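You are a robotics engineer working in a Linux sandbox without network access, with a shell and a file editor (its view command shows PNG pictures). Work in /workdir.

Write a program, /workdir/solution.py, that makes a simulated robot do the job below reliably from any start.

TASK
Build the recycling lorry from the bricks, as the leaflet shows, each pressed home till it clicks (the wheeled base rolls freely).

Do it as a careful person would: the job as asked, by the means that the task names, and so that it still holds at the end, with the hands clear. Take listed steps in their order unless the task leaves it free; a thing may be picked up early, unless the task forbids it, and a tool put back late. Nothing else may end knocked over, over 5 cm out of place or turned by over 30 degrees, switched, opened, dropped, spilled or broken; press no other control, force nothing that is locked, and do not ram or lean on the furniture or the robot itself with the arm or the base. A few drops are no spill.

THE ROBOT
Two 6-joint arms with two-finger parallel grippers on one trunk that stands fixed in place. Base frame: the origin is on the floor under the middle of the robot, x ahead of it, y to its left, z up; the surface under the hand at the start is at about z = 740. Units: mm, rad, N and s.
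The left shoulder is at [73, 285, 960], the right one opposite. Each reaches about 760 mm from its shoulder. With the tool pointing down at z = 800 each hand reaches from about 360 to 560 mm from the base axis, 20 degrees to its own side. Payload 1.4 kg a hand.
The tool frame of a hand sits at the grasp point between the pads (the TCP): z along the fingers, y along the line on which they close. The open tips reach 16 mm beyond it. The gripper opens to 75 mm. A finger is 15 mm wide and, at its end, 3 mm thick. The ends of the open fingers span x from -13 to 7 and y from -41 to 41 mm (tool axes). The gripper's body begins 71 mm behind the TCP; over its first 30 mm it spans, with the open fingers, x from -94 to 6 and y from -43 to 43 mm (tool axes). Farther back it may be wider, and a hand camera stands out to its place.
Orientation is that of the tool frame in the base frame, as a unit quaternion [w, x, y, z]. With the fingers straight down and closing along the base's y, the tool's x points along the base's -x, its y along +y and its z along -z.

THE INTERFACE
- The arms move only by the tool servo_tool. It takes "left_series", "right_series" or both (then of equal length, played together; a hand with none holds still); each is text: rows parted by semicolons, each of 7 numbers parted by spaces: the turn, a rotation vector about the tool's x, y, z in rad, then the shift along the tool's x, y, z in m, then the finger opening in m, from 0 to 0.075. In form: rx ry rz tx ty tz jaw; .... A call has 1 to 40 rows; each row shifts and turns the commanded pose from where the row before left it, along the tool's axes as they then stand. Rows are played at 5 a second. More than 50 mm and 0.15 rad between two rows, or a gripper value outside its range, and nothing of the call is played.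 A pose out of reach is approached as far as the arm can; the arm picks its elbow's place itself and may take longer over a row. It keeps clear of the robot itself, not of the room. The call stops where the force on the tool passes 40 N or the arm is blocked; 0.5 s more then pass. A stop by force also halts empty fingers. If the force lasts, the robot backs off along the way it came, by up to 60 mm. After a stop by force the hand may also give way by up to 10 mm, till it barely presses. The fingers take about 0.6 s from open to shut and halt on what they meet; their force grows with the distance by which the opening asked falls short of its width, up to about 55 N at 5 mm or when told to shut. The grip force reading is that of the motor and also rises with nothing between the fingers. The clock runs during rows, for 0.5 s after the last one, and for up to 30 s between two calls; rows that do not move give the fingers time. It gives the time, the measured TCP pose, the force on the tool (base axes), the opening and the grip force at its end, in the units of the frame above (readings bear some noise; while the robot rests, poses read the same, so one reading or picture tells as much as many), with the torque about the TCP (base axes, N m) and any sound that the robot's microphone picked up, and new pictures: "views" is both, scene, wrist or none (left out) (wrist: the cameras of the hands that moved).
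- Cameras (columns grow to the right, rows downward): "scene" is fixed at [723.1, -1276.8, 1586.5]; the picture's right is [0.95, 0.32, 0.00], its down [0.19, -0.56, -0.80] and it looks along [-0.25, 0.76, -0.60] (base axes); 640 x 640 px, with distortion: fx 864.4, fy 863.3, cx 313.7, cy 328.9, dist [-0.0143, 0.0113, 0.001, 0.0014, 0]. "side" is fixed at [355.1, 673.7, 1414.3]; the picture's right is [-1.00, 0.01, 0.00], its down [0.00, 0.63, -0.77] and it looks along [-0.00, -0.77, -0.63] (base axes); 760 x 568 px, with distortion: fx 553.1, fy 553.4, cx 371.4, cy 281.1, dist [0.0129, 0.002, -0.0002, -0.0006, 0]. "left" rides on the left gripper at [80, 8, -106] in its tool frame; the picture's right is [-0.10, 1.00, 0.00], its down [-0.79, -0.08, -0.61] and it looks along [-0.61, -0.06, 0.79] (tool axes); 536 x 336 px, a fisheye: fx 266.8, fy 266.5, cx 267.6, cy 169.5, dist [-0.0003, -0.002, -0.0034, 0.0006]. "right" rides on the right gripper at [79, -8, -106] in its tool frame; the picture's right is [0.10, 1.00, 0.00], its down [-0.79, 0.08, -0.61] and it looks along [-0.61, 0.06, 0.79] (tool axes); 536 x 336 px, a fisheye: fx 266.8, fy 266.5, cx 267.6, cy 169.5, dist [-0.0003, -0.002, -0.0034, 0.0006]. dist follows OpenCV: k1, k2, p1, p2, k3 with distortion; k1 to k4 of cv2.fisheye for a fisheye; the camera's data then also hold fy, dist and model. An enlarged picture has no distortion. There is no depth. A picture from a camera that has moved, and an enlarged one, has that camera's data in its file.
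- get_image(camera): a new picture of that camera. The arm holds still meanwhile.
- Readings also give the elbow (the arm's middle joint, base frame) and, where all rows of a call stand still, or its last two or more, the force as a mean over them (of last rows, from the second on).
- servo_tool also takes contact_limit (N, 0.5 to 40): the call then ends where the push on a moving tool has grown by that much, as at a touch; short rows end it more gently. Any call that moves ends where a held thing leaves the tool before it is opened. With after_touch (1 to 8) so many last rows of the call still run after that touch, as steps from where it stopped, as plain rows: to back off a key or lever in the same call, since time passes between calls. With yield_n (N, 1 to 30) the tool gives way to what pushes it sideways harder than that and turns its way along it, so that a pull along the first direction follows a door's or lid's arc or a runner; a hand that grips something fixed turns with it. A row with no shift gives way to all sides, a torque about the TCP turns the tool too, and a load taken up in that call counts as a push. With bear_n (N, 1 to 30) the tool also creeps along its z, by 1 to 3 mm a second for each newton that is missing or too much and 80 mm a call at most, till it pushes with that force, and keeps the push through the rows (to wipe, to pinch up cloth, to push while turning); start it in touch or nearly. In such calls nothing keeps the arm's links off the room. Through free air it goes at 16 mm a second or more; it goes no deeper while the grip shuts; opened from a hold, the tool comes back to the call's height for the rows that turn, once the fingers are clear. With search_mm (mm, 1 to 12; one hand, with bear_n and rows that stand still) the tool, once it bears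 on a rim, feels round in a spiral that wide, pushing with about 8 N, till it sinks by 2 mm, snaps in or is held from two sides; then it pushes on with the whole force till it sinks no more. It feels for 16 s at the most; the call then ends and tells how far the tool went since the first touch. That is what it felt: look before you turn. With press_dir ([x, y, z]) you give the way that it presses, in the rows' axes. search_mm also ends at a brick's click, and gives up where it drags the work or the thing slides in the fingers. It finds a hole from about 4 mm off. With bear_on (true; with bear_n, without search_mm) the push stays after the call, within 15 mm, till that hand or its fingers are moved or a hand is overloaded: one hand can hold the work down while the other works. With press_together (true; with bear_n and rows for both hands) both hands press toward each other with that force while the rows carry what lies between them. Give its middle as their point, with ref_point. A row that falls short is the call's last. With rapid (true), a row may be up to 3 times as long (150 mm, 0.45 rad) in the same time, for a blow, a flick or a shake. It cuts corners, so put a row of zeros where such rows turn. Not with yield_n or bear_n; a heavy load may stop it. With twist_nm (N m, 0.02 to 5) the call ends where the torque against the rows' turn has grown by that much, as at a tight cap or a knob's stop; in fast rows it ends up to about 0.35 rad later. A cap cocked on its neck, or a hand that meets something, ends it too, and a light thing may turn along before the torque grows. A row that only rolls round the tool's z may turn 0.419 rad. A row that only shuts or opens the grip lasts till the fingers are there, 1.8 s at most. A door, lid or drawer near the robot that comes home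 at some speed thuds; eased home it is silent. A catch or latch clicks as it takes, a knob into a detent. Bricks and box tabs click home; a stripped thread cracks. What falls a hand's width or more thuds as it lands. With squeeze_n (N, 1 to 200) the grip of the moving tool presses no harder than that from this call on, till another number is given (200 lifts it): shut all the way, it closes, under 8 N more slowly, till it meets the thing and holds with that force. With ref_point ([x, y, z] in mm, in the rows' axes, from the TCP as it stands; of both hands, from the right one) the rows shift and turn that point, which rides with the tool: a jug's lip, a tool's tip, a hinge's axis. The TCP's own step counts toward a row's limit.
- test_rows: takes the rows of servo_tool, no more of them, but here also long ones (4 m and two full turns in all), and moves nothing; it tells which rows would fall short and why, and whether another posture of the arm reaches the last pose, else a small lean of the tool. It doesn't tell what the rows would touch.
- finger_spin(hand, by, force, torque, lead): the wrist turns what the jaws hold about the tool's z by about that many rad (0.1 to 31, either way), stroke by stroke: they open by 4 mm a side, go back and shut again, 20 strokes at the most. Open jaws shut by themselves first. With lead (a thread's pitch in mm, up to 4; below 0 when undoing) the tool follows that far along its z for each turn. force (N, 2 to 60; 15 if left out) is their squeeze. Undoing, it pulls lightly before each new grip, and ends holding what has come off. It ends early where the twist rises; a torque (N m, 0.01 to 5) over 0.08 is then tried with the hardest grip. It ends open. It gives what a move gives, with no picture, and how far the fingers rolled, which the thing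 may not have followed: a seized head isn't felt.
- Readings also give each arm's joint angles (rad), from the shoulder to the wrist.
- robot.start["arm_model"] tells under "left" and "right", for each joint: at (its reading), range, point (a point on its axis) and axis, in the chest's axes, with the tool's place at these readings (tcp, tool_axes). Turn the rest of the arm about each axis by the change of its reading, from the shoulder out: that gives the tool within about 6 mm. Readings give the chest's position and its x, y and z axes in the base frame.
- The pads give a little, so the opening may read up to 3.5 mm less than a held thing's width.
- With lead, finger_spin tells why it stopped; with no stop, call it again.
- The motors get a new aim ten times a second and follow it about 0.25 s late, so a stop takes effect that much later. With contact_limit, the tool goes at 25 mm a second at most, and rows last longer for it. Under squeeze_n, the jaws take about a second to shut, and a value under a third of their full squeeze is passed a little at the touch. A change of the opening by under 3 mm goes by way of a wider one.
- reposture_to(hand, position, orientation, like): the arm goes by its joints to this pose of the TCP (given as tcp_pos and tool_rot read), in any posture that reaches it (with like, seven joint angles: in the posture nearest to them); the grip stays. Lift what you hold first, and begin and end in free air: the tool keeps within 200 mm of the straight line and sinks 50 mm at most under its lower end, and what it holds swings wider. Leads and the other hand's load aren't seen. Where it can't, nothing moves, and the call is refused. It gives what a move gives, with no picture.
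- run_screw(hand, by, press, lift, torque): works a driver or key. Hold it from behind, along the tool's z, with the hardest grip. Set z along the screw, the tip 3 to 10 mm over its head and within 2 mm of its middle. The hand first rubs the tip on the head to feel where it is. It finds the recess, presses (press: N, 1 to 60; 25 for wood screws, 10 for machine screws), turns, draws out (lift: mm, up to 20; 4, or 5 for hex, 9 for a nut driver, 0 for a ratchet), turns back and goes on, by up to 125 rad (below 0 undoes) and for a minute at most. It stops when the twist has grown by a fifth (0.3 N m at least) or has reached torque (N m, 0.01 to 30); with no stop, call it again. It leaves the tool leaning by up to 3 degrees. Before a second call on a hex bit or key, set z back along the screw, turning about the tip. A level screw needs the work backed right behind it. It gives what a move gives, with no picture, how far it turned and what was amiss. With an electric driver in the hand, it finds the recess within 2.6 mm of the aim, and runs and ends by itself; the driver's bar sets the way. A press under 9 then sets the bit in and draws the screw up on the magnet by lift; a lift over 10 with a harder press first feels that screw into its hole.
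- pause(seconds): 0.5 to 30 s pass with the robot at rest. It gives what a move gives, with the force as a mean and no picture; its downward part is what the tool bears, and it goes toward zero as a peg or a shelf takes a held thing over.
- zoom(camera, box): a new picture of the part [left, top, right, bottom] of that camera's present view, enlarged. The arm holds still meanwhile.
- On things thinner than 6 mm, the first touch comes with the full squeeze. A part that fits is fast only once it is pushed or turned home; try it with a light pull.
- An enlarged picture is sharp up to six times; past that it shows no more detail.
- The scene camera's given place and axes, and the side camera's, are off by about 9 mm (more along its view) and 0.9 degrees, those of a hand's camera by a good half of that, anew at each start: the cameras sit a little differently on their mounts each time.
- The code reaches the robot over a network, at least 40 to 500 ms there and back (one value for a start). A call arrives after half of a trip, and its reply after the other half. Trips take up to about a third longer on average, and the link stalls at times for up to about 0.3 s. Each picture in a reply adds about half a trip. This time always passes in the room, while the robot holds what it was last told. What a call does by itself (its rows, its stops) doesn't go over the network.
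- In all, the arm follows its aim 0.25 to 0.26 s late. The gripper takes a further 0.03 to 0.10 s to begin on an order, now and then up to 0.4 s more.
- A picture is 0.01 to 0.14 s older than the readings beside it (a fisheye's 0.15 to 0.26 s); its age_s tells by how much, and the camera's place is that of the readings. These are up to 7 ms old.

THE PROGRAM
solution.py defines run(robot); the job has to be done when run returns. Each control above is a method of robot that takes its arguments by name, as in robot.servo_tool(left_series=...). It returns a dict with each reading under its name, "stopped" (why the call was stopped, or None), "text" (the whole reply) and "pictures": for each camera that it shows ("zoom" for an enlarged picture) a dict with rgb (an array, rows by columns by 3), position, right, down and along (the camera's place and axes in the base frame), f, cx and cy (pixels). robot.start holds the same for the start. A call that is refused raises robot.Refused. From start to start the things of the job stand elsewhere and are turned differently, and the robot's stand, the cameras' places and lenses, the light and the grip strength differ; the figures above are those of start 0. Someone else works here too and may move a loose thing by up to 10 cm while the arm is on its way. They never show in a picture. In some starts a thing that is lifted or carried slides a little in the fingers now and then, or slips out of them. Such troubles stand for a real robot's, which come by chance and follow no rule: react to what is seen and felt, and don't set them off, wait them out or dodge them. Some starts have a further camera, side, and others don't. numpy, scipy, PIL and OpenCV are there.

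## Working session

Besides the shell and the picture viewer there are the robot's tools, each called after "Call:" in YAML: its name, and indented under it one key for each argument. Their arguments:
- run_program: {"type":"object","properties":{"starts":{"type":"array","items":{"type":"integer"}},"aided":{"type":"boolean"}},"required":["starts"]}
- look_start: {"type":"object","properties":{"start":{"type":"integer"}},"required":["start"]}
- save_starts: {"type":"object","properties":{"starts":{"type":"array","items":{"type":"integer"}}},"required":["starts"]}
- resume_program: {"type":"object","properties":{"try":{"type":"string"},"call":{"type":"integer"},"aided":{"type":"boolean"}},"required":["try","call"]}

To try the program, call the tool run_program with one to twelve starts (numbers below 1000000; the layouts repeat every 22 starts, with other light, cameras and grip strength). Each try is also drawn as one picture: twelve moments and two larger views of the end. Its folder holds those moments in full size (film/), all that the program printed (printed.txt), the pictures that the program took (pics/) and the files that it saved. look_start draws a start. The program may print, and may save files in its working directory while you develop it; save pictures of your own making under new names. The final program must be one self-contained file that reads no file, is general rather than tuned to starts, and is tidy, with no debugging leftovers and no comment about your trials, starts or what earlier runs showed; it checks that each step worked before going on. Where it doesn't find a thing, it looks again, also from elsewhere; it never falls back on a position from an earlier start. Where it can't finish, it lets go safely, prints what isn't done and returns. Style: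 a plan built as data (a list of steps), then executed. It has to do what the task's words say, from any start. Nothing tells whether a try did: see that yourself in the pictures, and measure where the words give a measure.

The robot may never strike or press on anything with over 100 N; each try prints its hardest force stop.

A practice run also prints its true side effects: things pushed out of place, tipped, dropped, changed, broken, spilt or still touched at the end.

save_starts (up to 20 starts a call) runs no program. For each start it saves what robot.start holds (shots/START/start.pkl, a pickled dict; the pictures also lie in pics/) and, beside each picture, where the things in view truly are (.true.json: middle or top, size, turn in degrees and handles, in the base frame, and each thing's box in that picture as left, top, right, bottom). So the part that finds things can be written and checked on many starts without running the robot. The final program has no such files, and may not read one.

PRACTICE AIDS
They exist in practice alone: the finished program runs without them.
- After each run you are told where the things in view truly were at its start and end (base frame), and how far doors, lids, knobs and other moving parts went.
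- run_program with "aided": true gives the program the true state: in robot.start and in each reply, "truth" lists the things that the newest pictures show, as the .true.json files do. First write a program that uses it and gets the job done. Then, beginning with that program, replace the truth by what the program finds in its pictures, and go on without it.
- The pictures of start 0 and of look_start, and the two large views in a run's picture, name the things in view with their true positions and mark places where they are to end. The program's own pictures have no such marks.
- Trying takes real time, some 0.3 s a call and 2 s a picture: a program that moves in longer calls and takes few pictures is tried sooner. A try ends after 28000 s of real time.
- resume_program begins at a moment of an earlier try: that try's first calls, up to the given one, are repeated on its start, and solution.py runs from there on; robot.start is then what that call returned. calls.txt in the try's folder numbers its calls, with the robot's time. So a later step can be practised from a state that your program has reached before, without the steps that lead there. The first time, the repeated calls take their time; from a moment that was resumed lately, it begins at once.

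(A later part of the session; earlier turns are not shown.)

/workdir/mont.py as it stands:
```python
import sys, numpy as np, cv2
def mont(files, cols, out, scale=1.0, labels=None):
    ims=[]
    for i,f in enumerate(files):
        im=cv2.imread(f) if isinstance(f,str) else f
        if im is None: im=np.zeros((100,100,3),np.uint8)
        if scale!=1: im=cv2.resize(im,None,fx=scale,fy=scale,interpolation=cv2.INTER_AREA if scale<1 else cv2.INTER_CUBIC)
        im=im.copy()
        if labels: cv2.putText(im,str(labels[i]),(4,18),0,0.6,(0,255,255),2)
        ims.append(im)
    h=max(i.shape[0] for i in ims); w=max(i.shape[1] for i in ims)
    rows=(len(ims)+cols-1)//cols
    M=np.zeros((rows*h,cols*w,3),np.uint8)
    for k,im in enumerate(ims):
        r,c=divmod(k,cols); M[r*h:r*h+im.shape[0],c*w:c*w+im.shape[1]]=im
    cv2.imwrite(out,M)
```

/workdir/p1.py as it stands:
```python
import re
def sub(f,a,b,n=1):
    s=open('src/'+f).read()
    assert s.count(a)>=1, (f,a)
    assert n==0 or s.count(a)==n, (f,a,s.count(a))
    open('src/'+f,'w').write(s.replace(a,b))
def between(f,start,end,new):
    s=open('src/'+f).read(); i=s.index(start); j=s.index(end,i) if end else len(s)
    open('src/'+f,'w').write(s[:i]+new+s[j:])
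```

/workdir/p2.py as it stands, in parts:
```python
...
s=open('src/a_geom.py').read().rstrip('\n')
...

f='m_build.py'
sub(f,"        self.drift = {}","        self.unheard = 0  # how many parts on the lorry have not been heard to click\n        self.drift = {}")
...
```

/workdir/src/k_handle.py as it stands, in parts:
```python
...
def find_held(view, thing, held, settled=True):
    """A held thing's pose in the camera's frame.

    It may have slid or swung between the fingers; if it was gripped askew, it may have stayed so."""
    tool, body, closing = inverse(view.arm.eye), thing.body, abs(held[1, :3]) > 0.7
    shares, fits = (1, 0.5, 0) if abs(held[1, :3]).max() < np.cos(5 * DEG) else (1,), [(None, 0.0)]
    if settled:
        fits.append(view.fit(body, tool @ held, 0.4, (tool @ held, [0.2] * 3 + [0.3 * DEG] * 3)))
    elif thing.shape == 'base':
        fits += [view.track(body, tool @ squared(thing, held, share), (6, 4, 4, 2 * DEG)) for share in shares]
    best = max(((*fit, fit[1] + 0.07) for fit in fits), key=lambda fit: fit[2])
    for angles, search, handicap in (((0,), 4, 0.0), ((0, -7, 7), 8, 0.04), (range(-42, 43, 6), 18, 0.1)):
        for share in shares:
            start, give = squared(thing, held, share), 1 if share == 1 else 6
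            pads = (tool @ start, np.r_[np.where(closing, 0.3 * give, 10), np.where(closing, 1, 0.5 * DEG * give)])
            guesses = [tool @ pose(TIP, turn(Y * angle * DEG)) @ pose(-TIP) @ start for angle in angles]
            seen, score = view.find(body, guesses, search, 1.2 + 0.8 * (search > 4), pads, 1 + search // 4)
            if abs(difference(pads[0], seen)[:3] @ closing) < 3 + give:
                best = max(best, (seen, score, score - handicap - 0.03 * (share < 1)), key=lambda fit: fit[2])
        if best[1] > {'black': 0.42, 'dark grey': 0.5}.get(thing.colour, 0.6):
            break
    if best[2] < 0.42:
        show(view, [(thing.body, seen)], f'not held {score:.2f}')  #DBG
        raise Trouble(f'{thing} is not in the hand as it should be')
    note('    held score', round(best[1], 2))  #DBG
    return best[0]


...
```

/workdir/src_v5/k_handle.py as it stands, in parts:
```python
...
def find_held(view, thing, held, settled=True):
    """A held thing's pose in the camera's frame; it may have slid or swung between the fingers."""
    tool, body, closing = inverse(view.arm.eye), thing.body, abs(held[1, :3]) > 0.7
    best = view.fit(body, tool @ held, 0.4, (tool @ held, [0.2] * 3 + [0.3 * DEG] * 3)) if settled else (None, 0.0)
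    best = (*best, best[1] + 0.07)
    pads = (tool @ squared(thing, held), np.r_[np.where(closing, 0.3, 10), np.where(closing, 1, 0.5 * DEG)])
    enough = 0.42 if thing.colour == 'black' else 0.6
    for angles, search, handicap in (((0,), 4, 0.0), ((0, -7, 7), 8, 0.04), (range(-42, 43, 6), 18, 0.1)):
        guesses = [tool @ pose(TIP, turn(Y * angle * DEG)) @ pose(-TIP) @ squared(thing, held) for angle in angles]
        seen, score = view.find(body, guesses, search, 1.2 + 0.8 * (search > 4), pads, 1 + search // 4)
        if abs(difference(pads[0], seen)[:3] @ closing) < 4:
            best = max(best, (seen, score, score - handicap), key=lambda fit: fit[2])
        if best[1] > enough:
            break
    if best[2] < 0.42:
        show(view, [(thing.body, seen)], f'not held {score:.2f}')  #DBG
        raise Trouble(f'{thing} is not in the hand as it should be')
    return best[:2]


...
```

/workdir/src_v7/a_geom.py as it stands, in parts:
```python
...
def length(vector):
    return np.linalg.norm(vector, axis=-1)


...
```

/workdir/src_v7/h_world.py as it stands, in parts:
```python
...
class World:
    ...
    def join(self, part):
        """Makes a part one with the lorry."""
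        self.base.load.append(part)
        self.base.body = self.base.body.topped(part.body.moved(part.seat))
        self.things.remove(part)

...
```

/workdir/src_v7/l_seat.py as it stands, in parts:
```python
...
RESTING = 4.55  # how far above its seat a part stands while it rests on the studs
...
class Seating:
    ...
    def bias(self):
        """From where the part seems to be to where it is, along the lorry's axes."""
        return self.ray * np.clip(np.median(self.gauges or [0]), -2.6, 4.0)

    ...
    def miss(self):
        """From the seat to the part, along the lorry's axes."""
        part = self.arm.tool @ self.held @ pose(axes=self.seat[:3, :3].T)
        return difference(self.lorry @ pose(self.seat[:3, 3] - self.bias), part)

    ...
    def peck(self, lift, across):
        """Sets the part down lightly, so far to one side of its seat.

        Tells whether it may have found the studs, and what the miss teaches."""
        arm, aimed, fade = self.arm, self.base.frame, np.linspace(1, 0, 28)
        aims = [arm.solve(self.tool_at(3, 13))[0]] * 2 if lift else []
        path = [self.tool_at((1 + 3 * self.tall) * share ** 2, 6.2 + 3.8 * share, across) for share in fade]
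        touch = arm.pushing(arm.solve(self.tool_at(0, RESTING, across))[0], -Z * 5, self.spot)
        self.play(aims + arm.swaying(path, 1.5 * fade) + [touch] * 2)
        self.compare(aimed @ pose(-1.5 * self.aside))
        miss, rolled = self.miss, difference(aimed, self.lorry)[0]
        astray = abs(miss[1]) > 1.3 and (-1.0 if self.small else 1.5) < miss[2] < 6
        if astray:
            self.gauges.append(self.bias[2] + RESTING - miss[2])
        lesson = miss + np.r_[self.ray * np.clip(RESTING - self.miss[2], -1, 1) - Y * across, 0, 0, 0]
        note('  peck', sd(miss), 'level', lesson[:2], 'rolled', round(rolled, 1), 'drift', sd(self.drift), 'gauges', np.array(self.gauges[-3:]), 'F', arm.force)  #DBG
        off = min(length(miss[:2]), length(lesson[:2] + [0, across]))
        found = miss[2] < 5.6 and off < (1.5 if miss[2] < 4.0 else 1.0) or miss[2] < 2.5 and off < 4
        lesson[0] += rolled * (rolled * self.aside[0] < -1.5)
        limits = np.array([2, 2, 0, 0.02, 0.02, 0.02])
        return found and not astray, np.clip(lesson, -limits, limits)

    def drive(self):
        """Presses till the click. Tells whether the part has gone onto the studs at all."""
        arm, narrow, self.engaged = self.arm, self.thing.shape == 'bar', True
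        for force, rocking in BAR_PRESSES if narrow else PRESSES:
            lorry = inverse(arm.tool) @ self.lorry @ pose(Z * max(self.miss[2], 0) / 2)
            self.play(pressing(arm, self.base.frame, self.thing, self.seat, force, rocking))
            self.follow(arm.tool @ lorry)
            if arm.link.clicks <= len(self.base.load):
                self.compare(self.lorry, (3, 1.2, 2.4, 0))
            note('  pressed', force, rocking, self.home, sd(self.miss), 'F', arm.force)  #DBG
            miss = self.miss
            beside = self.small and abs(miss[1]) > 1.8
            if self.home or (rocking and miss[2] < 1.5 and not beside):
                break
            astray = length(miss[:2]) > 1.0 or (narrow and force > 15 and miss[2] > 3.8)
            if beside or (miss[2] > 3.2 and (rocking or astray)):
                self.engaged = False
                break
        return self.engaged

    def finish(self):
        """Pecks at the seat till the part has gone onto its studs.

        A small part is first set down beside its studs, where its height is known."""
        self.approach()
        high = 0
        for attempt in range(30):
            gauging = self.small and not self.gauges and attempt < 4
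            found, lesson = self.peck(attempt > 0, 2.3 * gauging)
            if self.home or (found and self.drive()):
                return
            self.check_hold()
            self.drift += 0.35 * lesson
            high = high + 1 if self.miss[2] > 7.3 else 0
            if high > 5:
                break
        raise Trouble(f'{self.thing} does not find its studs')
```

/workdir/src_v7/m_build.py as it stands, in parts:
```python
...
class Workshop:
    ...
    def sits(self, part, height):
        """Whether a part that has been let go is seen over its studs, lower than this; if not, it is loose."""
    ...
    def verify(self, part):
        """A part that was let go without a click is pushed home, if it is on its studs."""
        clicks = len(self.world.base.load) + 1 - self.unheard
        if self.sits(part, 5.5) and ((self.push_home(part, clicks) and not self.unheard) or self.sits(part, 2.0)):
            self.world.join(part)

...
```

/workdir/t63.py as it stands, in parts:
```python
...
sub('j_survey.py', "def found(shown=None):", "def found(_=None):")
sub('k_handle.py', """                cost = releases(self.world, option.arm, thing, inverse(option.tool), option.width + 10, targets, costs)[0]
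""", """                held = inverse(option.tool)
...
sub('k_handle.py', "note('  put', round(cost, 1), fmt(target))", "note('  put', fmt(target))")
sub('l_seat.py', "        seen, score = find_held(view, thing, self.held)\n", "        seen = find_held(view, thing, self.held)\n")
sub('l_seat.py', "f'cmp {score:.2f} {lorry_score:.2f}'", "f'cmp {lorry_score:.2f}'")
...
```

```bash
cd /workdir; python3 - <<'E'
from p1 import *
sub('k_handle.py', "    for angles, search, handicap in (((0,), 4, 0.0), ((0, -7, 7), 8, 0.04), (range(-42, 43, 6), 18, 0.1)):\n",
"""    swing, enough = 18 if settled else 42, {'black': 0.33, 'dark grey': 0.5}.get(thing.colour, 0.6)
    for angles, search, handicap in (((0,), 4, 0.0), ((0, -7, 7), 8, 0.04), (range(-swing, swing + 1, 6), 18, 0.1)):
""")
sub('k_handle.py', "        if best[1] > {'black': 0.42, 'dark grey': 0.5}.get(thing.colour, 0.6):\n", "        if best[1] > enough:\n")
sub('k_handle.py', "    if best[2] < 0.42:\n", "    if best[2] < min(enough, 0.42):\n")
E
W=200 ./lg.sh 033_start184 66 84 'trim|slots|rings|bumps|held score'; echo; W=200 ./lg.sh 033_start193 9 17 'trim|slots|rings|bumps|held score'
```

```text
[66] cmp 0.72 held [-0.02 0.03 0.01] [-0. 0.1 0.] lorry [0.9 0.43 -1.82] [-0.1 -0.1 0.1]
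[66] pressed 35 15 False [-0.48 -0.54 3.14] [0.3 0.1 -0.2] F [2.1 -1.8 2.2]
[66] slots [0. -475. -447. -464. -390. -564. -566.] 685
[67] sight 6 0.71 [-0.93 1.17 0.31] [0.4 -0.2 -0.1]
[67] DONE home False 5 off berth [2.59 3.78 2.49] [0.3 0.2 0.2]
[67] slots [0. -289. -234. -255. -298. -327. -279.] 401
[68] sight 14 0.8 [-2.57 -2.2 -0.7] [-0.3 -0.8 -0.2]
[69] sight 5 0.8 [1.94 0.75 4.2] [0.1 -0.3 -0.2]
[69] sits [1.94 0.75 4.2] [0.1 -0.3 -0.2]
[69] slots [0. -310. -205. -253. -310. -345. -241.] 411
[70] sight 14 0.8 [-1.73 0.68 -0.75] [-0.1 1.1 0.1]
[70] slots [0. -268. -160. -213. -273. -297. -154.] 381
[71] sight 6 0.81 [2.03 -1.08 0.12] [0. 0.1 -0.1]
[71] tip [1.43 -0.3 24.35]
[71] thumbed the black brick 23 5 6
[71] slots [0. -277. -170. -218. -284. -298. -173.] 384
[72] sight 14 0.81 [0.99 0.4 0.71] [-0.2 0. 0.2]
[72] slots [0. -264. -165. -209. -271. -307. -158.] 388
[73] sight 6 0.81 [0.05 -0.09 -0.77] [0.4 0.1 -0.2]
[73] tip [-0.34 0.18 26.37]
[73] robot: ['heard: thud', 'stopped in row 6 (right hand): the force on the tool passed its limit at 40 N (the readings are from after the stop); the commanded pose is now the measured one']
[73] reset [11.1 -25.03 40.83] [6.1 0.2 -1.]
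[73] TROUBLE the right arm stopped: stopped in row 6 (right hand): the force on the tool passed its limit at 40 N (the readings are from after the stop); the commanded pose is now the measured one
[73] slots [0. -28. -68. -40. -35. 13. -21.] -146
[74] sight 14 0.15 [-1.22 9.93 -3.45] [-0.4 -3. 2.3]
[74] slots [0. -24. -77. -38. -41. 20. -17.] -151
[75] sight 30 0.15 [4.91 13.52 4.79] [4.1 -9.2 -1.]
[75] slots [0. -7. -30. 1. -71. 40. -47.] -348
[75] slots [0. 29. -43. 3. -64. 52. -38.] -306
[75] slots [0. 26. -25. -5. -36. 68. -54.] -249
[75] slots [0. 43. -42. 2. -21. 81. -68.] -181
[76] sight 110 0.08 [64.53 4.79 81.97] [-0.1 -0.5 1.7]
[76] TROUBLE the dark grey base is not where it was
[76] slots [0. -19. -17. -24. -3. -10. 19.] -586
[77] sight 14 0.05 [-0.98 8.96 0.57] [2. 0.6 -3.7]
[77] slots [0. -75. -15. -43. -19. -81. 70.] -422
[77] slots [0. -47. -40. -104. -33. -42. 31.] -353
[77] slots [0. -53. -31. -85. -31. -13. 40.] -339
[77] slots [0. -65. -2. -57. -35. -49. 140.] -301
[78] sight 30 0.15 [-143.48 1.93 -5.49] [-10.1 0.7 4.7]
[78] slots [0. 181. 56. -132. -156. 131. -67.] -297
[78] slots [0. -39. -167. -237. -279. 158. -130.] -113
[78] slots [0. 55. -191. -232. -284. 328. -157.] 41
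[78] slots [0. -299. -275. -222. -221. -356. -329.] 367
[79] sight 110 0.6 [197.8 8.36 9.92] [3.8 0.9 1.]
[79] slots [0. -515. -516. -536. -432. -664. -644.] 738
[80] sight 14 0.7 [7.36 -6.87 -4.85] [-3.3 -1.6 -0.5]
[81] sight 5 0.0 [2.52 -0.04 3.17] [1.6 -3.9 -0.9]
[82] sight 30 0.42 [3.59 0.95 -13.77] [-2.3 1.1 -1.2]
[82] TROUBLE the black brick is not where it was
[82] bumps 0.02 [164. 155. 133.] [208.5 198. 170.5]
[82] rings -0.55 144 0.09
[82] clear the black brick
[82] shift with right 1.8 2.7 width 48.0 64.0 tool z [0.82 -0. -0.57]
[82] trim [1.77 -2.49 3.1] [0.4 0.2 0.1]
[82] trim [1.22 0.6 0.76] [-0.1 -0. -0.4]
[83] sight 14 0.87 [-1.92 -0.15 -1.52] [0.3 -0.3 7.5]
[83] bumps 0.0 [116. 132. 112.] [108.5 122. 102.5]
[84] watch 0.67 [-0.07 0.33 -0.6] [0.4 -0. -0.]
[84] at grip [-0.24 0.29 1.02] force [-0.2 -0.9 -0.4]
[84] held score 0.79

[9] cmp 0.8 held [-0.05 0.03 0.1] [0. 0. 0.] lorry [0.45 1.48 0.72] [-0.1 -0.1 0.2]
[9] trim [0.78 -0.22 -0.8] [-0.2 0.2 -0.3]
[9] held score 0.75
[10] cmp 0.8 held [0.02 0.02 0.06] [0.1 0.1 0.] lorry [-0.52 -0.41 0.44] [-0.1 0.2 -0.]
[10] held score 0.75
[11] cmp 0.82 held [0.04 0.02 0.04] [0. 0.1 -0.] lorry [1.07 1.17 -0.52] [0.2 0.1 0.1]
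[11] peck [-0.33 0. 3.19] [0.1 0.1 0.] level [0.63 0.15] rolled 1.0 drift [0. 0. 0.] [0. 0. 0.] gauges [] F [2.1 0.3 3.4]
[11] robot: ['heard: click']
[11] pressed 35 0 True [-0.33 0. 1.59] [0.1 0.1 0.] F [2.3 0.8 0.1]
[11] slots [0. -336. -352. -422. -445. -480. -517.] 588
[12] sight 6 0.79 [0.4 0.86 0.03] [0. 0. 0.1]
[12] DONE home False 1 off berth [-1.3 -3.04 1.34] [-0.1 0.2 0.1]
[12] ===== red brick 16.0 32.0 [558.3 -87.3 748.8] yaw 84.5 up [0. 0.] cpu 89 wall 808
[12] direct 1.8
[13] sight 14 0.86 [8.32 -7.69 2.53] [0. -0.6 0.3]
[14] watch 0.18 [4.87 6.15 0.14] [0. -0. -0.7]
[14] at grip [-3.88 -1.6 1.07] force [-11.2 -3.2 -0.6]
[14] robot: ['stopped in row 2 (right hand): the force on the tool passed its limit at 40 N (the readings are from after the stop); the commanded pose is now the measured one']
[14] reset [8.02 10.08 1.6] [-1.9 1.1 1.]
[14] TROUBLE the right arm stopped: stopped in row 2 (right hand): the force on the tool passed its limit at 40 N (the readings are from after the stop); the commanded pose is now the measured one
[14] direct 8.8
[14] shift with right 0.1 0.6 width 32.0 48.0 tool z [-0. -0.41 -0.91]
[14] reset [12.77 -13.77 -1.51] [-33.5 7.3 -82.9]
[14] direct 8.8
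[14] shift with right 0.6 0.9 width 32.0 48.0 tool z [-0. -0.41 -0.91]
[14] trim [-0.46 0.02 1.52] [-0.2 -0.2 -0.1]
[14] trim [0.8 -0.18 1.16] [0.1 -0.1 0.1]
[15] sight 14 0.45 [-10.2 4.5 -0.49] [-0.6 0.3 3.3]
[16] sight 30 0.45 [-10.12 4.28 -0.56] [-0.7 0.1 3.3]
[16] TROUBLE the red brick is not where it was
[16] direct 0.7
[17] sight 14 0.88 [1.81 -1.24 0.95] [-0.3 -0.9 -0.1]
```

```bash
cd /workdir; python3 -c "
from mont import *
mont([f'runs/033_start193/dbg/{n:03d}.jpg' for n in (13,14,15)]+[f'runs/033_start184/dbg/{n:03d}.jpg' for n in (69,73,74)],3,'v/a.png',0.7)"; grep -h -B4 -A14 "DONE home False" runs/03[23]_*/log.txt | grep "pressed\|sits\|thumbed\|tip " | python3 -c "
import sys
L=sys.stdin.read().split('\n')
for k,l in enumerate(L):
    if 'sits' in l and 'pressed' in L[k-1]: print(L[k-1][6:70].strip(),'|',l[6:40].strip(),'|',' '.join(x[6:].strip() for x in L[k+1:k+3] if 'thumbed' in x or 'tip' in x))
"
```

```text
pressed 35 11 False [ 0.37 -0.09  0.04] [-0.1 -2.1 -0.1] F [-4. | sits [-0.4   0.08  0.62] [-0.1  2 | tip [-0.19 -0.74 25.17] thumbed the black brick 23 6 6
pressed 35 11 False [-0.58 -0.01  0.5 ] [-0.1  1.6  0.1] F [-1 | sits [-0.76 -0.23  0.43] [ 0.  - | tip [ 1.18 -0.24 11.78] thumbed the grey tile 23 15 15
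pressed 35 11 False [-0.92 -0.41  1.23] [-0.1  2.1 -0.3] F [ 0 | sits [-0.6   0.1   0.62] [0.9 2. | tip [-0.09  1.07 21.25] thumbed the green brick 23 7 7
pressed 35 11 False [-1.68 -0.29  1.34] [-0.2 -0.4 -0.4] F [4. | sits [-0.52 -0.11  1.  ] [ 0.5 - | tip [ 2.07  0.35 11.99] thumbed the grey tile 23 13 13
pressed 35 11 False [-0.24 -0.07  0.89] [ 0.8 -0.5 -0.2] F [ 0. | sits [ 0.21 -1.03  0.8 ] [ 0.7  0 | tip [-1.11 -0.63 26.03] thumbed the red brick 23 2 2
pressed 35 15 False [0.23 1.18 2.95] [ 0.2  0.4 -0.2] F [ 1.1 - | sits [-2.03  0.67  3.66] [-0.4 -0 | tip [ 0.36  0.17 26.59] thumbed the black brick 23 5 6
pressed 35 11 False [ 0.04 -0.15  1.12] [ 0.2  3.4 -0.6] F [ 1 | sits [-0.69 -0.02  1.69] [-0.7 - | tip [ 2.61  1.03 13.42] thumbed the grey tile 23 15 15
pressed 35 11 False [-0.35 -0.17  0.73] [-0.5  0.8 -0.2] F [1. | sits [ 0.16 -1.26  2.59] [-0.2 | tip [-0.82  1.56 25.71] thumbed the green brick 23 7 7
pressed 22 8 False [-0.05 -0.13  0.39] [ 0.1  0.8 -0.2] F [-3. | sits [ 0.63 -0.9  -0.81] [ 0.1 | tip [-4.09  0.75 26.32] thumbed the orange bar 13 18 18
pressed 35 11 False [-0.14 -0.19  0.19] [0.3 0.4 0. ] F [ 0.1 | sits [ 0.   -0.39  0.12] [ 0.5 - | tip [ 5.83  0.16 25.6 ] thumbed the orange slope 23 12 12
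pressed 35 15 False [-0.48 -0.54  3.14] [ 0.3  0.1 -0.2] F [ 2. | sits [1.94 0.75 4.2 ] [ 0.1 -0.3 | tip [ 1.43 -0.3  24.35] thumbed the black brick 23 5 6
pressed 35 11 False [-0.24 -0.04  0.55] [ 0.   2.1 -0.1] F [-0 | sits [ 0.82 -0.43  1.33] [-0.7 | tip [ 0.19  1.96 13.93] thumbed the grey tile 23 15 15
pressed 35 11 False [0.1  0.01 0.69] [ 0.7  0.6 -0.1] F [0.1 0 | sits [-0.08  0.37  0.36] [-0.6 - | tip [-0.67 -1.6  26.4 ] thumbed the light blue brick 23 11 11
pressed 22 8 False [ 0.01 -0.08  0.43] [ 0.4  0.7 -0.1] F [-4. | sits [ 0.02 -0.17  0.49] [ 0.5 - | tip [-4.34 -0.76 24.98] thumbed the orange bar 13 18 18
pressed 35 15 False [-1.82  1.12  2.04] [-0.  -0.8 -0.6] F [-0 | sits [ 1.83 -0.82  3.18] [-0.2 | tip [-0.28 -0.81 13.77] thumbed the white plate 23 16 17
```

View /workdir/v/a.png

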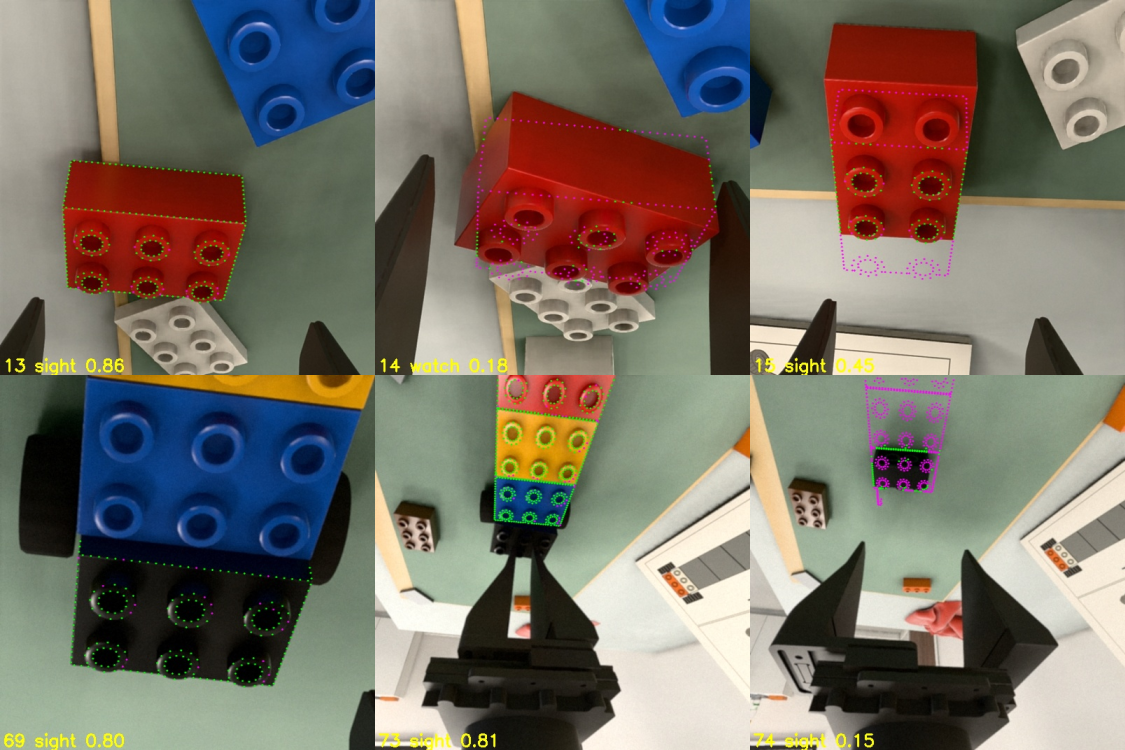

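```bash
cd /workdir; for p in "2.03  0.67  3.66" "1.83 -0.82  3.18"; do f=$(grep -l -- "$p" runs/03[23]_*/log.txt); echo $f; grep -v "trim\|slots\|rings\|bumps\|held score\|cmp" $f | grep -B9 -A22 -- "sits.*$p" | cut -c1-150; done
```

```text
runs/032_start170/log.txt
[80]   pressed 35 15 False [-0.06 -0.75  3.25] [ 0.3  0.7 -0.3] F [-0.3  0.8  3.7]
[81]   peck [0.09 1.16 3.07] [ 0.  -0.  -0.1] level [-0.83  1.13] rolled 1.0 drift [-2.47  1.94  0.  ] [ 0.6 -0.1 -0.3] gauges [] F [ 2.  -1.   5.1]
[82]   pressed 35 0 False [0.1  1.12 3.05] [ 0.1  0.1 -0.1] F [-2.2 -0.4  1. ]
[83]   pressed 35 11 False [0.02 1.17 3.1 ] [-0.1  0.2 -0.3] F [-0.1 -1.   3.9]
[84]   pressed 35 15 False [0.23 1.18 2.95] [ 0.2  0.4 -0.2] F [ 1.1 -0.1  2.1]
[85]   sight 6 0.82 [ 1.11  1.01 -0.27] [ 0.2 -0.1 -0. ]
[85]   DONE home False 5 off berth [-1.85  4.92  0.92] [ 0.6 -0.5 -0.3]
[86]   sight 14 0.88 [-3.98 -0.79 -0.2 ] [-0.1  0.6 -0.1]
[87]   sight 5 0.8 [-2.03  0.67  3.66] [-0.4 -0.   0.2]
[87]   sits [-2.03  0.67  3.66] [-0.4 -0.   0.2]
[88]   sight 14 0.89 [ 0.33 -0.58  0.3 ] [-0.2  0.   0.1]
[89]   sight 6 0.88 [-0.08 -0.15 -0.36] [0.1 0.2 0. ]
[89]   tip [ 0.36  0.17 26.59]
[89]   thumbed the black brick 23 5 6
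[90]   sight 14 0.88 [-0.88 -0.21 -0.59] [ 0.  -0.2 -0.3]
[91]   sight 6 0.87 [-1.    0.61  0.54] [ 0.1 -0.   0.1]
[91]   tip [-0.79  0.34 25.2 ]
[91]   thumbed the black brick 29 5 6
[92]   sight 14 0.89 [ 2.56 -0.45 -0.52] [-0.2  0.1  0.3]
[93]   sight 6 0.87 [-0.68 -0.67  0.21] [-0.1 -0.1 -0.3]
[93]   tip [-0.47  0.33 24.54]
[93]   thumbed the black brick 35 5 6
[94]   sight 14 0.88 [-0.61  0.42 -0.09] [ 0.1 -0.  -0.1]
[95]   sight 14 0.88 [0.84 0.18 0.13] [-0.1 -0.1  0.2]
[96]   sight 5 0.81 [-2.49  1.04  3.25] [-0.1 -0.2 -1. ]
[96]   sits [-2.49  1.04  3.25] [-0.1 -0.2 -1. ]
[96]  direct 2.0
[97]   sight 14 0.79 [-0.17 -0.28 -0.05] [-0.2  0.1  0.2]
[98]   watch 0.78 [0.91 0.06 0.84] [ 0.3 -0.2 -0.3]
[98]   at grip [ 0.46 -0.12 -1.31] force [-0.9  0.6  0.5]
[99]   held 0.64 [-0.12 -0.61  0.1 ] [-0.2  0.   0.3] opening 46.7
[99]   tips [0.68 0.12 4.36] lean -12
runs/033_start195/log.txt
[178]   peck [-1.81  1.46  5.7 ] [-0.1  0.1  0. ] level [-1.81 -0.84] rolled 0.0 drift [0.71 1.76 0.  ] [0.4 0.1 0. ] gauges [-1.15] F [ 0.1 -0.5  4. 
[179]   peck [-1.59  1.14  2.3 ] [ 0.3  0.3 -0.3] level [-0.71  1.21] rolled 0.3 drift [0.08 1.47 0.  ] [0.3 0.1 0. ] gauges [-1.15] F [-1.1 -0.9  4.7
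[180]   pressed 35 0 False [-1.61  1.14  2.19] [ 0.2  0.3 -0.4] F [-3.4 -0.8  1.9]
[181]   pressed 35 11 False [-1.6   1.15  2.14] [ 0.1  0.  -0.5] F [1.1 0.7 2.3]
[182]   pressed 35 15 False [-1.82  1.12  2.04] [-0.  -0.8 -0.6] F [-0.1  0.2  1.6]
[183]   sight 6 0.76 [ 0.16 -0.59  1.37] [-0.1 -0.3  0.1]
[183]   DONE home False 16 off berth [-13.49   7.4    3.2 ] [ 0.2  0.  -1.1]
[184]   sight 14 0.82 [ 4.51 -0.38 -1.94] [-0.8 -0.7 -0.1]
[185]   sight 5 0.9 [ 1.83 -0.82  3.18] [-0.2  3.5  6.7]
[185]   sits [ 1.83 -0.82  3.18] [-0.2  3.5  6.7]
[186]   sight 14 0.84 [-1.52  0.03  0.53] [0.3 1.3 0.2]
[187]   sight 6 0.85 [ 0.34  0.41 -0.63] [ 0.3  0.  -0.1]
[187]   tip [-0.28 -0.81 13.77]
[187]   thumbed the white plate 23 16 17
[188]   sight 14 0.85 [ 0.54 -1.74  0.47] [-0.6 -0.8 -0.1]
[189]   sight 6 0.8 [-0.17 -0.32 -0.49] [-0.4  0.1  0.1]
[189]   tip [-0.33  0.25 12.31]
[189]   thumbed the white plate 29 16 17
[190]   sight 14 0.84 [-0.19  0.1   0.69] [ 0.3  0.  -0.1]
[191]   sight 6 0.85 [-0.73  1.23 -0.27] [0.3 0.9 0.1]
[191]   tip [-1.36 -2.14 14.42]
[191]   thumbed the white plate 35 16 17
[192]   sight 14 0.83 [ 1.83 -1.48  0.42] [-0.5 -1.   0. ]
[193]   sight 14 0.85 [ 0.24  0.85 -0.23] [ 0.4 -0.1  0. ]
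[194]   sight 5 0.9 [ 1.99 -1.07  3.55] [0.8 0.3 5.7]
[194]   sits [ 1.99 -1.07  3.55] [0.8 0.3 5.7]
[194]  direct 2.0
[195]   sight 14 0.85 [-2.42  0.11 -0.46] [-0.1  0.3  0. ]
[196]   watch 0.71 [-0.38  0.68 -0.6 ] [ 0.2  0.2 -0.2]
[196]   at grip [-1.51 -0.96 -1.03] force [-1.9 -1.   0.7]
[197]   held [ 0.52  1.52 -0.02] [-0.6  0.  -1.1] opening 47.1
[197]   tips [-0.81  0.14 -0.26] lean -12
```

```bash
cd /workdir; cat > t65.py <<'E'
import re,glob,numpy as np
rows=[]
for f in sorted(glob.glob('runs/03[23]_*/log.txt')):
    L=[l for l in open(f) if re.search(r'peck|pressed|=====',l)]
    for k,l in enumerate(L):
        if '=====' in l: shape=re.search(r'===== .*?(brick|slope|tile|plate|bar) ',l)[1]
        if ' peck ' in l and k+1<len(L) and 'pressed' in L[k+1]:
            m=[float(v) for v in re.search(r'peck \[(.*?)\]',l)[1].split()]
            seq=[]
            for x in L[k+1:]:
                if 'pressed' not in x: break
                seq.append((('True' in x),[float(v) for v in re.search(r'\[(.*?)\]',x[6:])[1].split()]))
            ok=seq[-1][0] or seq[-1][1][2]<1.5 and abs(seq[-1][1][1])<.6
            rows.append((shape,m,ok,seq,f[14:17]))
print(len(rows))
for lo,hi in((0,.25),(.25,.45),(.45,.6),(.6,.75),(.75,.9),(.9,1.1),(1.1,1.3),(1.3,9)):
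    r=[x for x in rows if lo<=abs(x[1][1])<hi]; print('peck |y|',lo,hi,len(r),'ok',sum(x[2] for x in r))
print('after first failed press, z>1.8:')
for lo,hi in((0,.25),(.25,.45),(.45,.6),(.6,.75),(.75,.9),(.9,9)):
    r=[x for x in rows if len(x[3])>1 and x[3][0][1][2]>1.8 and lo<=abs(x[3][0][1][1])<hi]; print(' |y|',lo,hi,len(r),'ok',sum(x[2] for x in r))
print('third presses:')
for x in rows:
    if len(x[3])>2 and x[0]!='bar': print(x[4],x[0],[(s[0],s[1]) for s in x[3][1:]])
E
python3 t65.py; grep -v "trim\|slots\|rings\|bumps\|held score\|cmp" runs/033_start196/log.txt | awk '/===== white plate/{f=1} f' | head -44 | cut -c1-165
```

```text
558
peck |y| 0 0.25 373 ok 351
peck |y| 0.25 0.45 26 ok 13
peck |y| 0.45 0.6 21 ok 7
peck |y| 0.6 0.75 36 ok 20
peck |y| 0.75 0.9 52 ok 28
peck |y| 0.9 1.1 30 ok 5
peck |y| 1.1 1.3 19 ok 1
peck |y| 1.3 9 1 ok 0
after first failed press, z>1.8:
 |y| 0 0.25 21 ok 7
 |y| 0.25 0.45 17 ok 4
 |y| 0.45 0.6 17 ok 5
 |y| 0.6 0.75 23 ok 12
 |y| 0.75 0.9 32 ok 13
 |y| 0.9 9 14 ok 3
third presses:
156 plate [(False, [-1.03, 1.31, 2.38]), (True, [-1.07, 1.31, 1.19])]
170 brick [(False, [-0.62, 0.38, 3.15]), (False, [-0.87, 0.37, 3.23])]
170 brick [(False, [0.15, -0.77, 3.14]), (False, [-0.06, -0.75, 3.25])]
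170 brick [(False, [0.02, 1.17, 3.1]), (False, [0.23, 1.18, 2.95])]
184 brick [(False, [0.39, -0.07, 2.62]), (False, [-0.48, -0.54, 3.14])]
195 plate [(False, [-1.6, 1.15, 2.14]), (False, [-1.82, 1.12, 2.04])]
[185] ===== white plate 80.0 70.4 [379.  160.4 749.1] yaw 81.4 up [-0.  -0.1] cpu 180 wall 3146
[185]  direct 2.0
[186]   sight 14 0.94 [0.92 1.12 0.2 ] [ 0.4 -0.1  0.1]
[187]   watch 0.89 [ 2.51 -0.6   1.06] [-0.4 -0.3  0.1]
[187]   at grip [-1.89 -2.74  1.73] force [2.9 4.1 4. ]
[188]   watch 0.9 [-0.08  0.88 -0.23] [0. 0. 0.]
[188]   at grip [-0.7   0.06  1.57] force [-4.5 -6.5  4.5]
[189]   held [-0.23  0.81  0.37] [ 0.1 -0.1  0.1] opening 46.5
[189]   tips [ 0.99 -0.11  2.82] lean 25
[192]   peck [0.4  2.13 2.64] [0.3 1.3 0.1] level [ 0.4  -0.17] rolled -0.7 drift [0.77 1.15 0.  ] [0.  0.2 0.1] gauges [1.91] F [-0.2  0.1  4.3]
[193]   peck [0.65 0.23 5.37] [0.1 0.1 0.2] level [1.79 0.34] rolled -1.6 drift [0.91 1.09 0.  ] [0.1 0.6 0.1] gauges [1.91] F [0.8 0.7 6.4]
[194]   pressed 35 0 False [-0.1   0.17  6.06] [ 0.3 -0.4  0.1] F [-3.  -0.3  3. ]
[195]   pressed 35 11 False [0.59 0.17 5.38] [0.4 0.3 0.3] F [-0.3  0.3  2.4]
[196]   peck [-0.74 -2.63  6.01] [-0.  -0.6  0. ] level [ 0.69 -2.47] rolled 1.0 drift [0.99 1.21 0.  ] [0.1 0.6 0.2] gauges [1.91] F [0.9 0.7 6.1]
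[197]   peck [-3.52 -0.12  5.29] [-0.  -0.3 -0.2] level [-2.44 -0.03] rolled 1.9 drift [1.23 0.51 0.  ] [0.1 0.4 0.2] gauges [1.91] F [1.8 0.5 7. ]
[198]   peck [-1.49 -0.1   5.74] [0.1 0.1 0.1] level [-0.08  0.04] rolled 0.2 drift [0.53 0.5  0.  ] [0.1 0.3 0.1] gauges [1.91] F [2.1 0.5 5.7]
[199]   peck [-1.37  0.89  3.77] [0.9 2.  0.8] level [-2.41  0.79] rolled 3.0 drift [0.51 0.51 0.  ] [0.2 0.3 0.1] gauges [1.91] F [3.4 0.2 6.7]
[200]   peck [-0.6  -1.58  6.24] [-0.1 -0.5 -1. ] level [ 0.83 -1.46] rolled -0.2 drift [-0.19  0.79  0.  ] [0.5 0.7 0.4] gauges [1.91] F [-1.7  0.4  6.8]
[201]   peck [-1.22 -0.1   6.11] [-0.3 -0.3 -0. ] level [0.2  0.03] rolled 1.8 drift [0.1  0.27 0.  ] [0.4 0.6 0. ] gauges [1.91] F [-3.8 -1.7  5.6]
[202]   peck [0.36 1.92 6.02] [-0.  -0.1  0.3] level [1.76 2.03] rolled -0.8 drift [0.17 0.28 0.  ] [0.3 0.5 0. ] gauges [1.91] F [2.3 0.8 6.2]
[203]   peck [-0.98 -0.37  6.  ] [-0.3 -0.1  0.1] level [ 0.43 -0.24] rolled 0.5 drift [0.78 0.98 0.  ] [0.3 0.4 0.1] gauges [1.91] F [1.3 0.9 5.4]
[204]   peck [-0.52  0.03  6.26] [-0.1 -0.4  0.1] level [0.9  0.15] rolled -0.9 drift [0.93 0.9  0.  ] [0.2 0.4 0.1] gauges [1.91] F [-0.7  0.6  7.8]
[205]   peck [-2.01 -0.51  5.9 ] [-0.1  0.1 -0.2] level [-0.6  -0.38] rolled 0.1 drift [1.25 0.95 0.  ] [0.2 0.3 0.2] gauges [1.91] F [0.7 1.  6.2]
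[206]   peck [-1.32 -1.03  6.01] [-0.1 -0.2 -0.2] level [ 0.1 -0.9] rolled -0.0 drift [1.04 0.82 0.  ] [0.2 0.3 0.1] gauges [1.91] F [2.2 0.3 5.5]
[207]   peck [-2.14  0.03  6.1 ] [-0.2 -0.1  0.1] level [-0.72  0.16] rolled 0.9 drift [1.07 0.51 0.  ] [0.1 0.2 0. ] gauges [1.91] F [-0.7  0.4  4.6]
[208]   peck [-0.57  0.09  6.19] [ 0.1 -0.1  0.2] level [0.84 0.22] rolled -0.5 drift [0.82 0.56 0.  ] [0.1 0.2 0.1] gauges [1.91] F [3.4 0.8 5.1]
[209]   peck [-1.92  0.46  5.97] [ 0.7 -0.2  0.1] level [-0.49  0.59] rolled -0.3 drift [1.11 0.64 0.  ] [0.1 0.2 0.2] gauges [1.91] F [-1.3 -0.1  5.6]
[210]   peck [-3.58 -0.14  5.25] [-0.1  0.1 -0. ] level [-2.57 -0.05] rolled 0.9 drift [0.94 0.85 0.  ] [0.3 0.1 0.2] gauges [1.91] F [ 0.3 -0.4  5. ]
[211]   peck [-3.09 -0.14  5.68] [-0.2 -0.   0.1] level [-1.65 -0.01] rolled 2.1 drift [0.24 0.83 0.  ] [0.3 0.1 0.2] gauges [1.91] F [ 0.6 -0.1  4. ]
[212]   peck [-3.12 -0.16  5.49] [-0.3 -0.3  0. ] level [-1.75 -0.04] rolled 2.9 drift [-0.33  0.83  0.  ] [0.2 0.1 0.2] gauges [1.91] F [3.5 0.9 7. ]
[213]   peck [-2.58 -1.98  6.15] [-1.  -0.  -0.4] level [-1.15 -1.85] rolled 3.4 drift [-0.95  0.81  0.  ] [0.1 0.  0.2] gauges [1.91] F [-5.1 -1.5  2.9]
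[214]   peck [-0.43  0.43  6.17] [ 0.2 -0.1  0.2] level [0.98 0.56] rolled 1.2 drift [-1.35  0.16  0.  ] [-0.2  0.   0.1] gauges [1.91] F [-2.3 -0.8  4.8]
[215]   peck [1.17 0.85 5.32] [0.4 0.8 0.3] level [2.22 0.95] rolled 0.9 drift [-1.    0.36  0.  ] [-0.1 -0.   0.1] gauges [1.91] F [0.6 0.1 6.3]
[216]   peck [ 0.29 -1.24  6.08] [ 0.1 -0.3 -0. ] level [ 1.7 -1.1] rolled -0.0 drift [-0.3   0.69  0.  ] [-0.   0.3  0.2] gauges [1.91] F [3.  0.6 6.6]
[217]   peck [-1.58  0.22  5.87] [ 0.1  0.1 -0.1] level [-0.16  0.35] rolled 1.0 drift [0.29 0.31 0.  ] [0.  0.2 0.2] gauges [1.91] F [2.2 0.8 6. ]
[218]   peck [-1.44  0.48  5.9 ] [0.1 0.1 0. ] level [-0.03  0.61] rolled -0.8 drift [0.23 0.43 0.  ] [0.1 0.2 0.2] gauges [1.91] F [0.5 1.3 5.1]
[219]   peck [-1.5  -0.15  5.86] [0.1 0.  0. ] level [-0.08 -0.02] rolled 0.7 drift [0.22 0.64 0.  ] [0.1 0.2 0.2] gauges [1.91] F [5.2 1.3 7. ]
[220]   peck [-0.71  0.68  6.11] [ 0.  -0.2  0. ] level [0.71 0.8 ] rolled 0.2 drift [0.2  0.63 0.  ] [0.1 0.3 0.2] gauges [1.91] F [5.5 2.7 6.2]
[221]   peck [-0.6   0.25  6.11] [ 0.1 -0.2  0.1] level [0.82 0.38] rolled -0.2 drift [0.44 0.91 0.  ] [0.1 0.2 0.2] gauges [1.91] F [0.3 0.  5.9]
[222]   peck [-0.83  0.48  5.9 ] [0.1 0.1 0.2] level [0.58 0.61] rolled 0.4 drift [0.73 1.05 0.  ] [0.2 0.1 0.3] gauges [1.91] F [1.9 0.9 5.8]
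[223]   peck [-1.21  0.11  5.84] [0.1 0.1 0.2] level [0.21 0.24] rolled -0.8 drift [0.93 1.26 0.  ] [0.2 0.1 0.4] gauges [1.91] F [2.7 0.6 6.5]
[223]   seating the white plate does not find its studs
[223]  TROUBLE the white plate does not find its studs
[223]  direct 4.1
```

```bash
cd /workdir; python3 - <<'E'
from p1 import *
between('l_seat.py', "        astray = abs(miss[1]) > 1.3 and", "        lesson = miss +", """        gauge = self.bias[2] + RESTING - miss[2]
        astray = abs(miss[1]) > 1.1 and -1.0 < gauge < (5.5 if self.small else 3.0)
        if astray:
            self.gauges.append(gauge)
""")
between('l_seat.py', "            miss = self.miss\n            beside =", "    def finish", """            miss = self.miss
            beside = self.small and abs(miss[1]) > 1.8
            if self.home or (rocking and miss[2] < 1.5 and not beside):
                break
            astray = length(miss[:2]) > 1.0 or (narrow and force > 15 and miss[2] > 3.8)
            if beside or (miss[2] > 3.2 and (rocking or astray)):
                self.engaged = False
                break
        else:
            self.engaged = abs(miss[1]) < 0.45
        return self.engaged

""")
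sub('m_build.py', "if self.sits(part, 5.5) and", "if self.sits(part, 3.0) and")
E
X='trim|slots|rings|bumps|held score|cmp'; W=210 ./lg.sh 033_start182 184 187 "$X"; echo; W=210 ./lg.sh 033_start180 179 182 "$X"; echo;  W=250 ./lg.sh 033_start180 82 84 "$X"; echo; W=250 ./lg.sh 033_start195 39 41 "$X"; echo; W=200 ./lg.sh 033_start181 148 153 "$X"; echo; W=200 ./lg.sh 033_start184 194 199 "$X"
```

```text
[184] cmp 0.74 held [0. -0.01 -0.04] [0. 0. 0.] lorry [-1.3 0.03 0.08] [0.1 -0. 0.1]
[184] peck [-0.63 0.55 4.34] [0.1 -0.1 -0.2] level [-0.89 0.53] rolled 0.2 drift [0.63 0.11 0.] [0. -0. -0.2] gauges [0.65] F [-0.1 -0.8 4.3]
[184] robot: ['heard: click']
[184] pressed 35 0 True [-0.67 0.54 2.17] [0.1 -0.1 -0.2] F [-2.6 -0.8 0.9]
[184] slots [0. -555. -429. -448. -395. -599. -528.] 626
[185] sight 6 0.74 [-0.96 0.61 0.23] [0.4 -0.1 -0.2]
[185] DONE home False 16 off berth [-0.4 4.53 1.15] [0.7 -0.3 -0.2]
[185] ===== white plate 80.0 70.4 [594.2 63.1 749.] yaw 6.2 up [-0. 0.] cpu 163 wall 3195
[185] direct inf
[185] shift with left 0.4 0.9 width 48.0 64.0 tool z [0.57 -0. -0.82]
[186] sight 14 0.92 [1.11 -2.41 2.56] [-0.2 -0.4 0.1]
[186] robot: ['stopped in row 26 (left hand): the force on the tool passed its limit at 40 N (the readings are from after the stop); the commanded pose is now the measured one']
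[186] reset [-22.88 -8.8 -12.81] [1.5 -3. -0.9]
[186] TROUBLE the left arm stopped: stopped in row 26 (left hand): the force on the tool passed its limit at 40 N (the readings are from after the stop); the commanded pose is now the measured one
[186] direct inf
[186] shift with left 0.9 1.1 width 48.0 64.0 tool z [0.57 -0. -0.82]
[186] trim [5.6 1.27 2.08] [-0.3 0.8 0.4]
[186] trim [-2.46 -0.49 0.77] [-0. -0.4 0.1]
[186] trim [2.05 0.94 0.2] [-0. 0.3 -0.2]
[187] sight 14 0.91 [0.15 1.58 0.32] [0. 0.1 0.1]

[179] cmp 0.78 held [-0.02 -0.03 0.01] [0. 0. 0.] lorry [-1.06 -0.1 -0.13] [0.1 0. 0.]
[179] peck [-0.65 -0.02 3.75] [0. 0. -0.1] level [-1.35 -0.08] rolled 0.4 drift [-0.08 2.09 0.] [0.3 -0. -0.1] gauges [0.45] F [0.7 0.6 3.6]
[179] robot: ['heard: click']
[179] pressed 35 0 True [-0.66 -0.03 1.87] [0. 0. -0.1] F [0.8 0.6 2.]
[179] slots [0. -510. -556. -426. -405. -699. -556.] 689
[180] sight 6 0.76 [0.56 1.97 -0.1] [0.1 0.1 0.1]
[180] DONE home False 15 off berth [2.64 2.38 0.96] [0.2 -0. -0.6]
[180] ===== grey tile -48.0 70.4 [212.8 -568. 749.] yaw 129.9 up [0. 0.] cpu 146 wall 2981
[180] direct 0.1
[181] sight 14 0.85 [-5.28 3.1 -7.21] [0.1 0.1 -0.1]
[181] robot: ['stopped in row 7 (right hand): the force on the tool passed its limit at 40 N (the readings are from after the stop); the commanded pose is now the measured one']
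[181] reset [-6.39 0.41 -12.86] [0.1 -0.6 0.2]
[181] TROUBLE the right arm stopped: stopped in row 7 (right hand): the force on the tool passed its limit at 40 N (the readings are from after the stop); the commanded pose is now the measured one
[181] direct 4.0
[181] shift with right 0.0 0.3 width 32.0 48.0 tool z [-0. 0.21 -0.98]
[181] trim [0.95 -0.39 1.33] [0.2 0.1 -0.2]
[181] trim [0.21 0.52 0.23] [-0.2 -0.1 0.]
[182] sight 14 0.81 [0.22 1.42 -0.45] [0.7 0.1 0.2]

[82] cmp 0.81 held [0.07 0. 0.05] [0.1 -0. -0.] lorry [0.06 0.04 -2.29] [0.1 -0.1 -0.1]
[82] pressed 35 0 False [-0.5 0.57 4.63] [-0.2 0.4 -0.] F [-2.2 -1.1 2.]
[82] robot: ['stopped in row 7 (right hand): the force on the tool passed its limit at 40 N (the readings are from after the stop); the commanded pose is now the measured one']
[82] reset [2.25 -5.04 -3.68] [1.4 1.3 -0.2]
[82] stop 1
[82] held score 0.7
[83] cmp 0.81 held [-0.05 -0.01 0.17] [0.1 0.3 -0.] lorry [0.21 0.73 2.] [0.1 -1.6 0.1]
[83] pressed 35 11 False [-0.64 -0.15 0.5] [-0.4 1.7 -0.1] F [0.7 0.2 6.5]
[83] robot: ["right hand out of reach, approached as far as the arm can: row 1 (row 1: the arm can't take that pose from this posture; short by 0.0 mm and 0.052 rad)"]
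[83] reset [-2.74 -5.15 -7.48] [1.3 -0.4 -0.2]
[83] TROUBLE the right arm stopped: out of reach
[83] slots [0. -140. -284. -227. -241. -261. -243.] 340
[84] sight 14 0.81 [0.03 -1.6 1.64] [-0.3 -0.5 -0.2]

[39] cmp 0.79 held [-0.04 -0.03 0.15] [-0. -0.1 -0.] lorry [-1.44 0.29 -0.61] [0.1 -0.1 0.1]
[39] peck [-0.5 0.66 4.23] [0.2 0. -0.] level [-0.77 0.64] rolled 0.1 drift [-1.23 1.54 0.] [0.1 -0. -0.2] gauges [] F [-0.9 -0.5 3.1]
[39] held score 0.76
[40] cmp 0.79 held [-0.05 0. 0.11] [-0. -0.1 -0.] lorry [-0.02 0.05 -2.02] [0.2 0.1 0.]
[40] pressed 35 0 False [-0.54 0.62 4.24] [0. -0.2 -0.] F [-1.5 -0.4 2.4]
[40] robot: ['heard: click', 'stopped in row 13 (right hand): the force on the tool passed its limit at 40 N (the readings are from after the stop); the commanded pose is now the measured one']
[40] reset [-0.73 -4.92 -1.63] [1.1 0.2 -0.2]
[40] stop 1
[40] pressed 35 11 True [-0.54 0.62 2.12] [0. -0.2 -0.] F [2.2 0.9 7.1]
[40] robot: ["right hand out of reach, approached as far as the arm can: row 1 (row 1: the arm can't take that pose from this posture; short by 0.0 mm and 0.052 rad)"]
[40] reset [-0.85 -5.61 -7.65] [1.3 0.1 -0.2]
[40] TROUBLE the right arm stopped: out of reach
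[40] ===== blue brick -48.0 32.0 [571.7 -70.9 748.8] yaw 107.3 up [-0. -0.] cpu 97 wall 1224
[40] direct inf
[40] shift with right 0.2 0.3 width 32.0 48.0 tool z [-0. -0.41 -0.91]
[40] trim [19.96 3.79 10.39] [-0.1 0.2 0.1]
[40] trim [0.14 -0.63 -1.17] [0.1 0. -0.1]
[40] trim [-1.37 0.52 -0.16] [-0.1 -0. 0.]
[41] sight 14 0.84 [0.67 -1.86 0.96] [0. -0. -0.2]

[148] watch 0.87 [-0.32 -0.45 -0.12] [0.2 0. -0.1]
[148] at grip [-1.98 0.34 1.98] force [-4.1 -0.4 12.1]
[149] watch 0.89 [0.03 0.8 -0.15] [0.2 0. -0.1]
[149] at grip [0.39 0.72 1.86] force [-4.2 1.4 13.5]
[150] watch 0.87 [0.16 0.15 0.12] [0.2 -0.1 0.1]
[150] at grip [-1.24 -0.72 1.7] force [-3. -0.6 14.7]
[151] TROUBLE the grey tile is not in the hand as it should be
[151] direct 11.0
[151] shift with left 2.3 2.5 width 48.0 57.0 tool z [-0.41 -0. -0.91]
[152] sight 14 0.87 [0.01 -3.29 3.92] [-1. 0.2 0.3]
[153] watch 0.84 [-0.51 -2.64 -0.14] [-0.6 0. -1.1]
[153] at grip [2.89 1.18 1.83] force [1.2 -2.5 2.]

[194] sight 6 0.79 [0.77 -1.39 0.91] [-0.2 -0.2 -0.1]
[194] DONE home False 13 off berth [13.81 -1.54 1.79] [-0.6 0.2 0.3]
[194] ===== grey tile 16.0 70.4 [314.2 -333.2 744.6] yaw 153.1 up [-12. 1.2] cpu 215 wall 3631
[194] direct 9.6
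[194] shift with right 0.0 0.2 width 32.0 48.0 tool z [-0. -0.21 -0.98]
[195] sight 14 0.76 [-0.12 -0.32 1.62] [-0.2 -1.7 1.2]
[196] watch 0.81 [0.61 -0.53 -0.32] [-0.2 0.2 -0.]
[196] at grip [0.58 -0.76 1.4] force [-1.1 0.1 1.3]
[197] TROUBLE the grey tile is not in the hand as it should be
[197] direct 6.4
[197] shift with right 0.4 0.7 width 48.0 64.0 tool z [-0.21 0. -0.98]
[198] sight 14 0.82 [-2.91 0.11 -0.14] [-0.6 0.5 1.]
[199] watch 0.77 [0.66 -1.19 -0.33] [-0. 0.1 0.2]
[199] at grip [1.5 -0.31 1.34] force [-2.4 -0.2 2.7]
[199] held score 0.67
```

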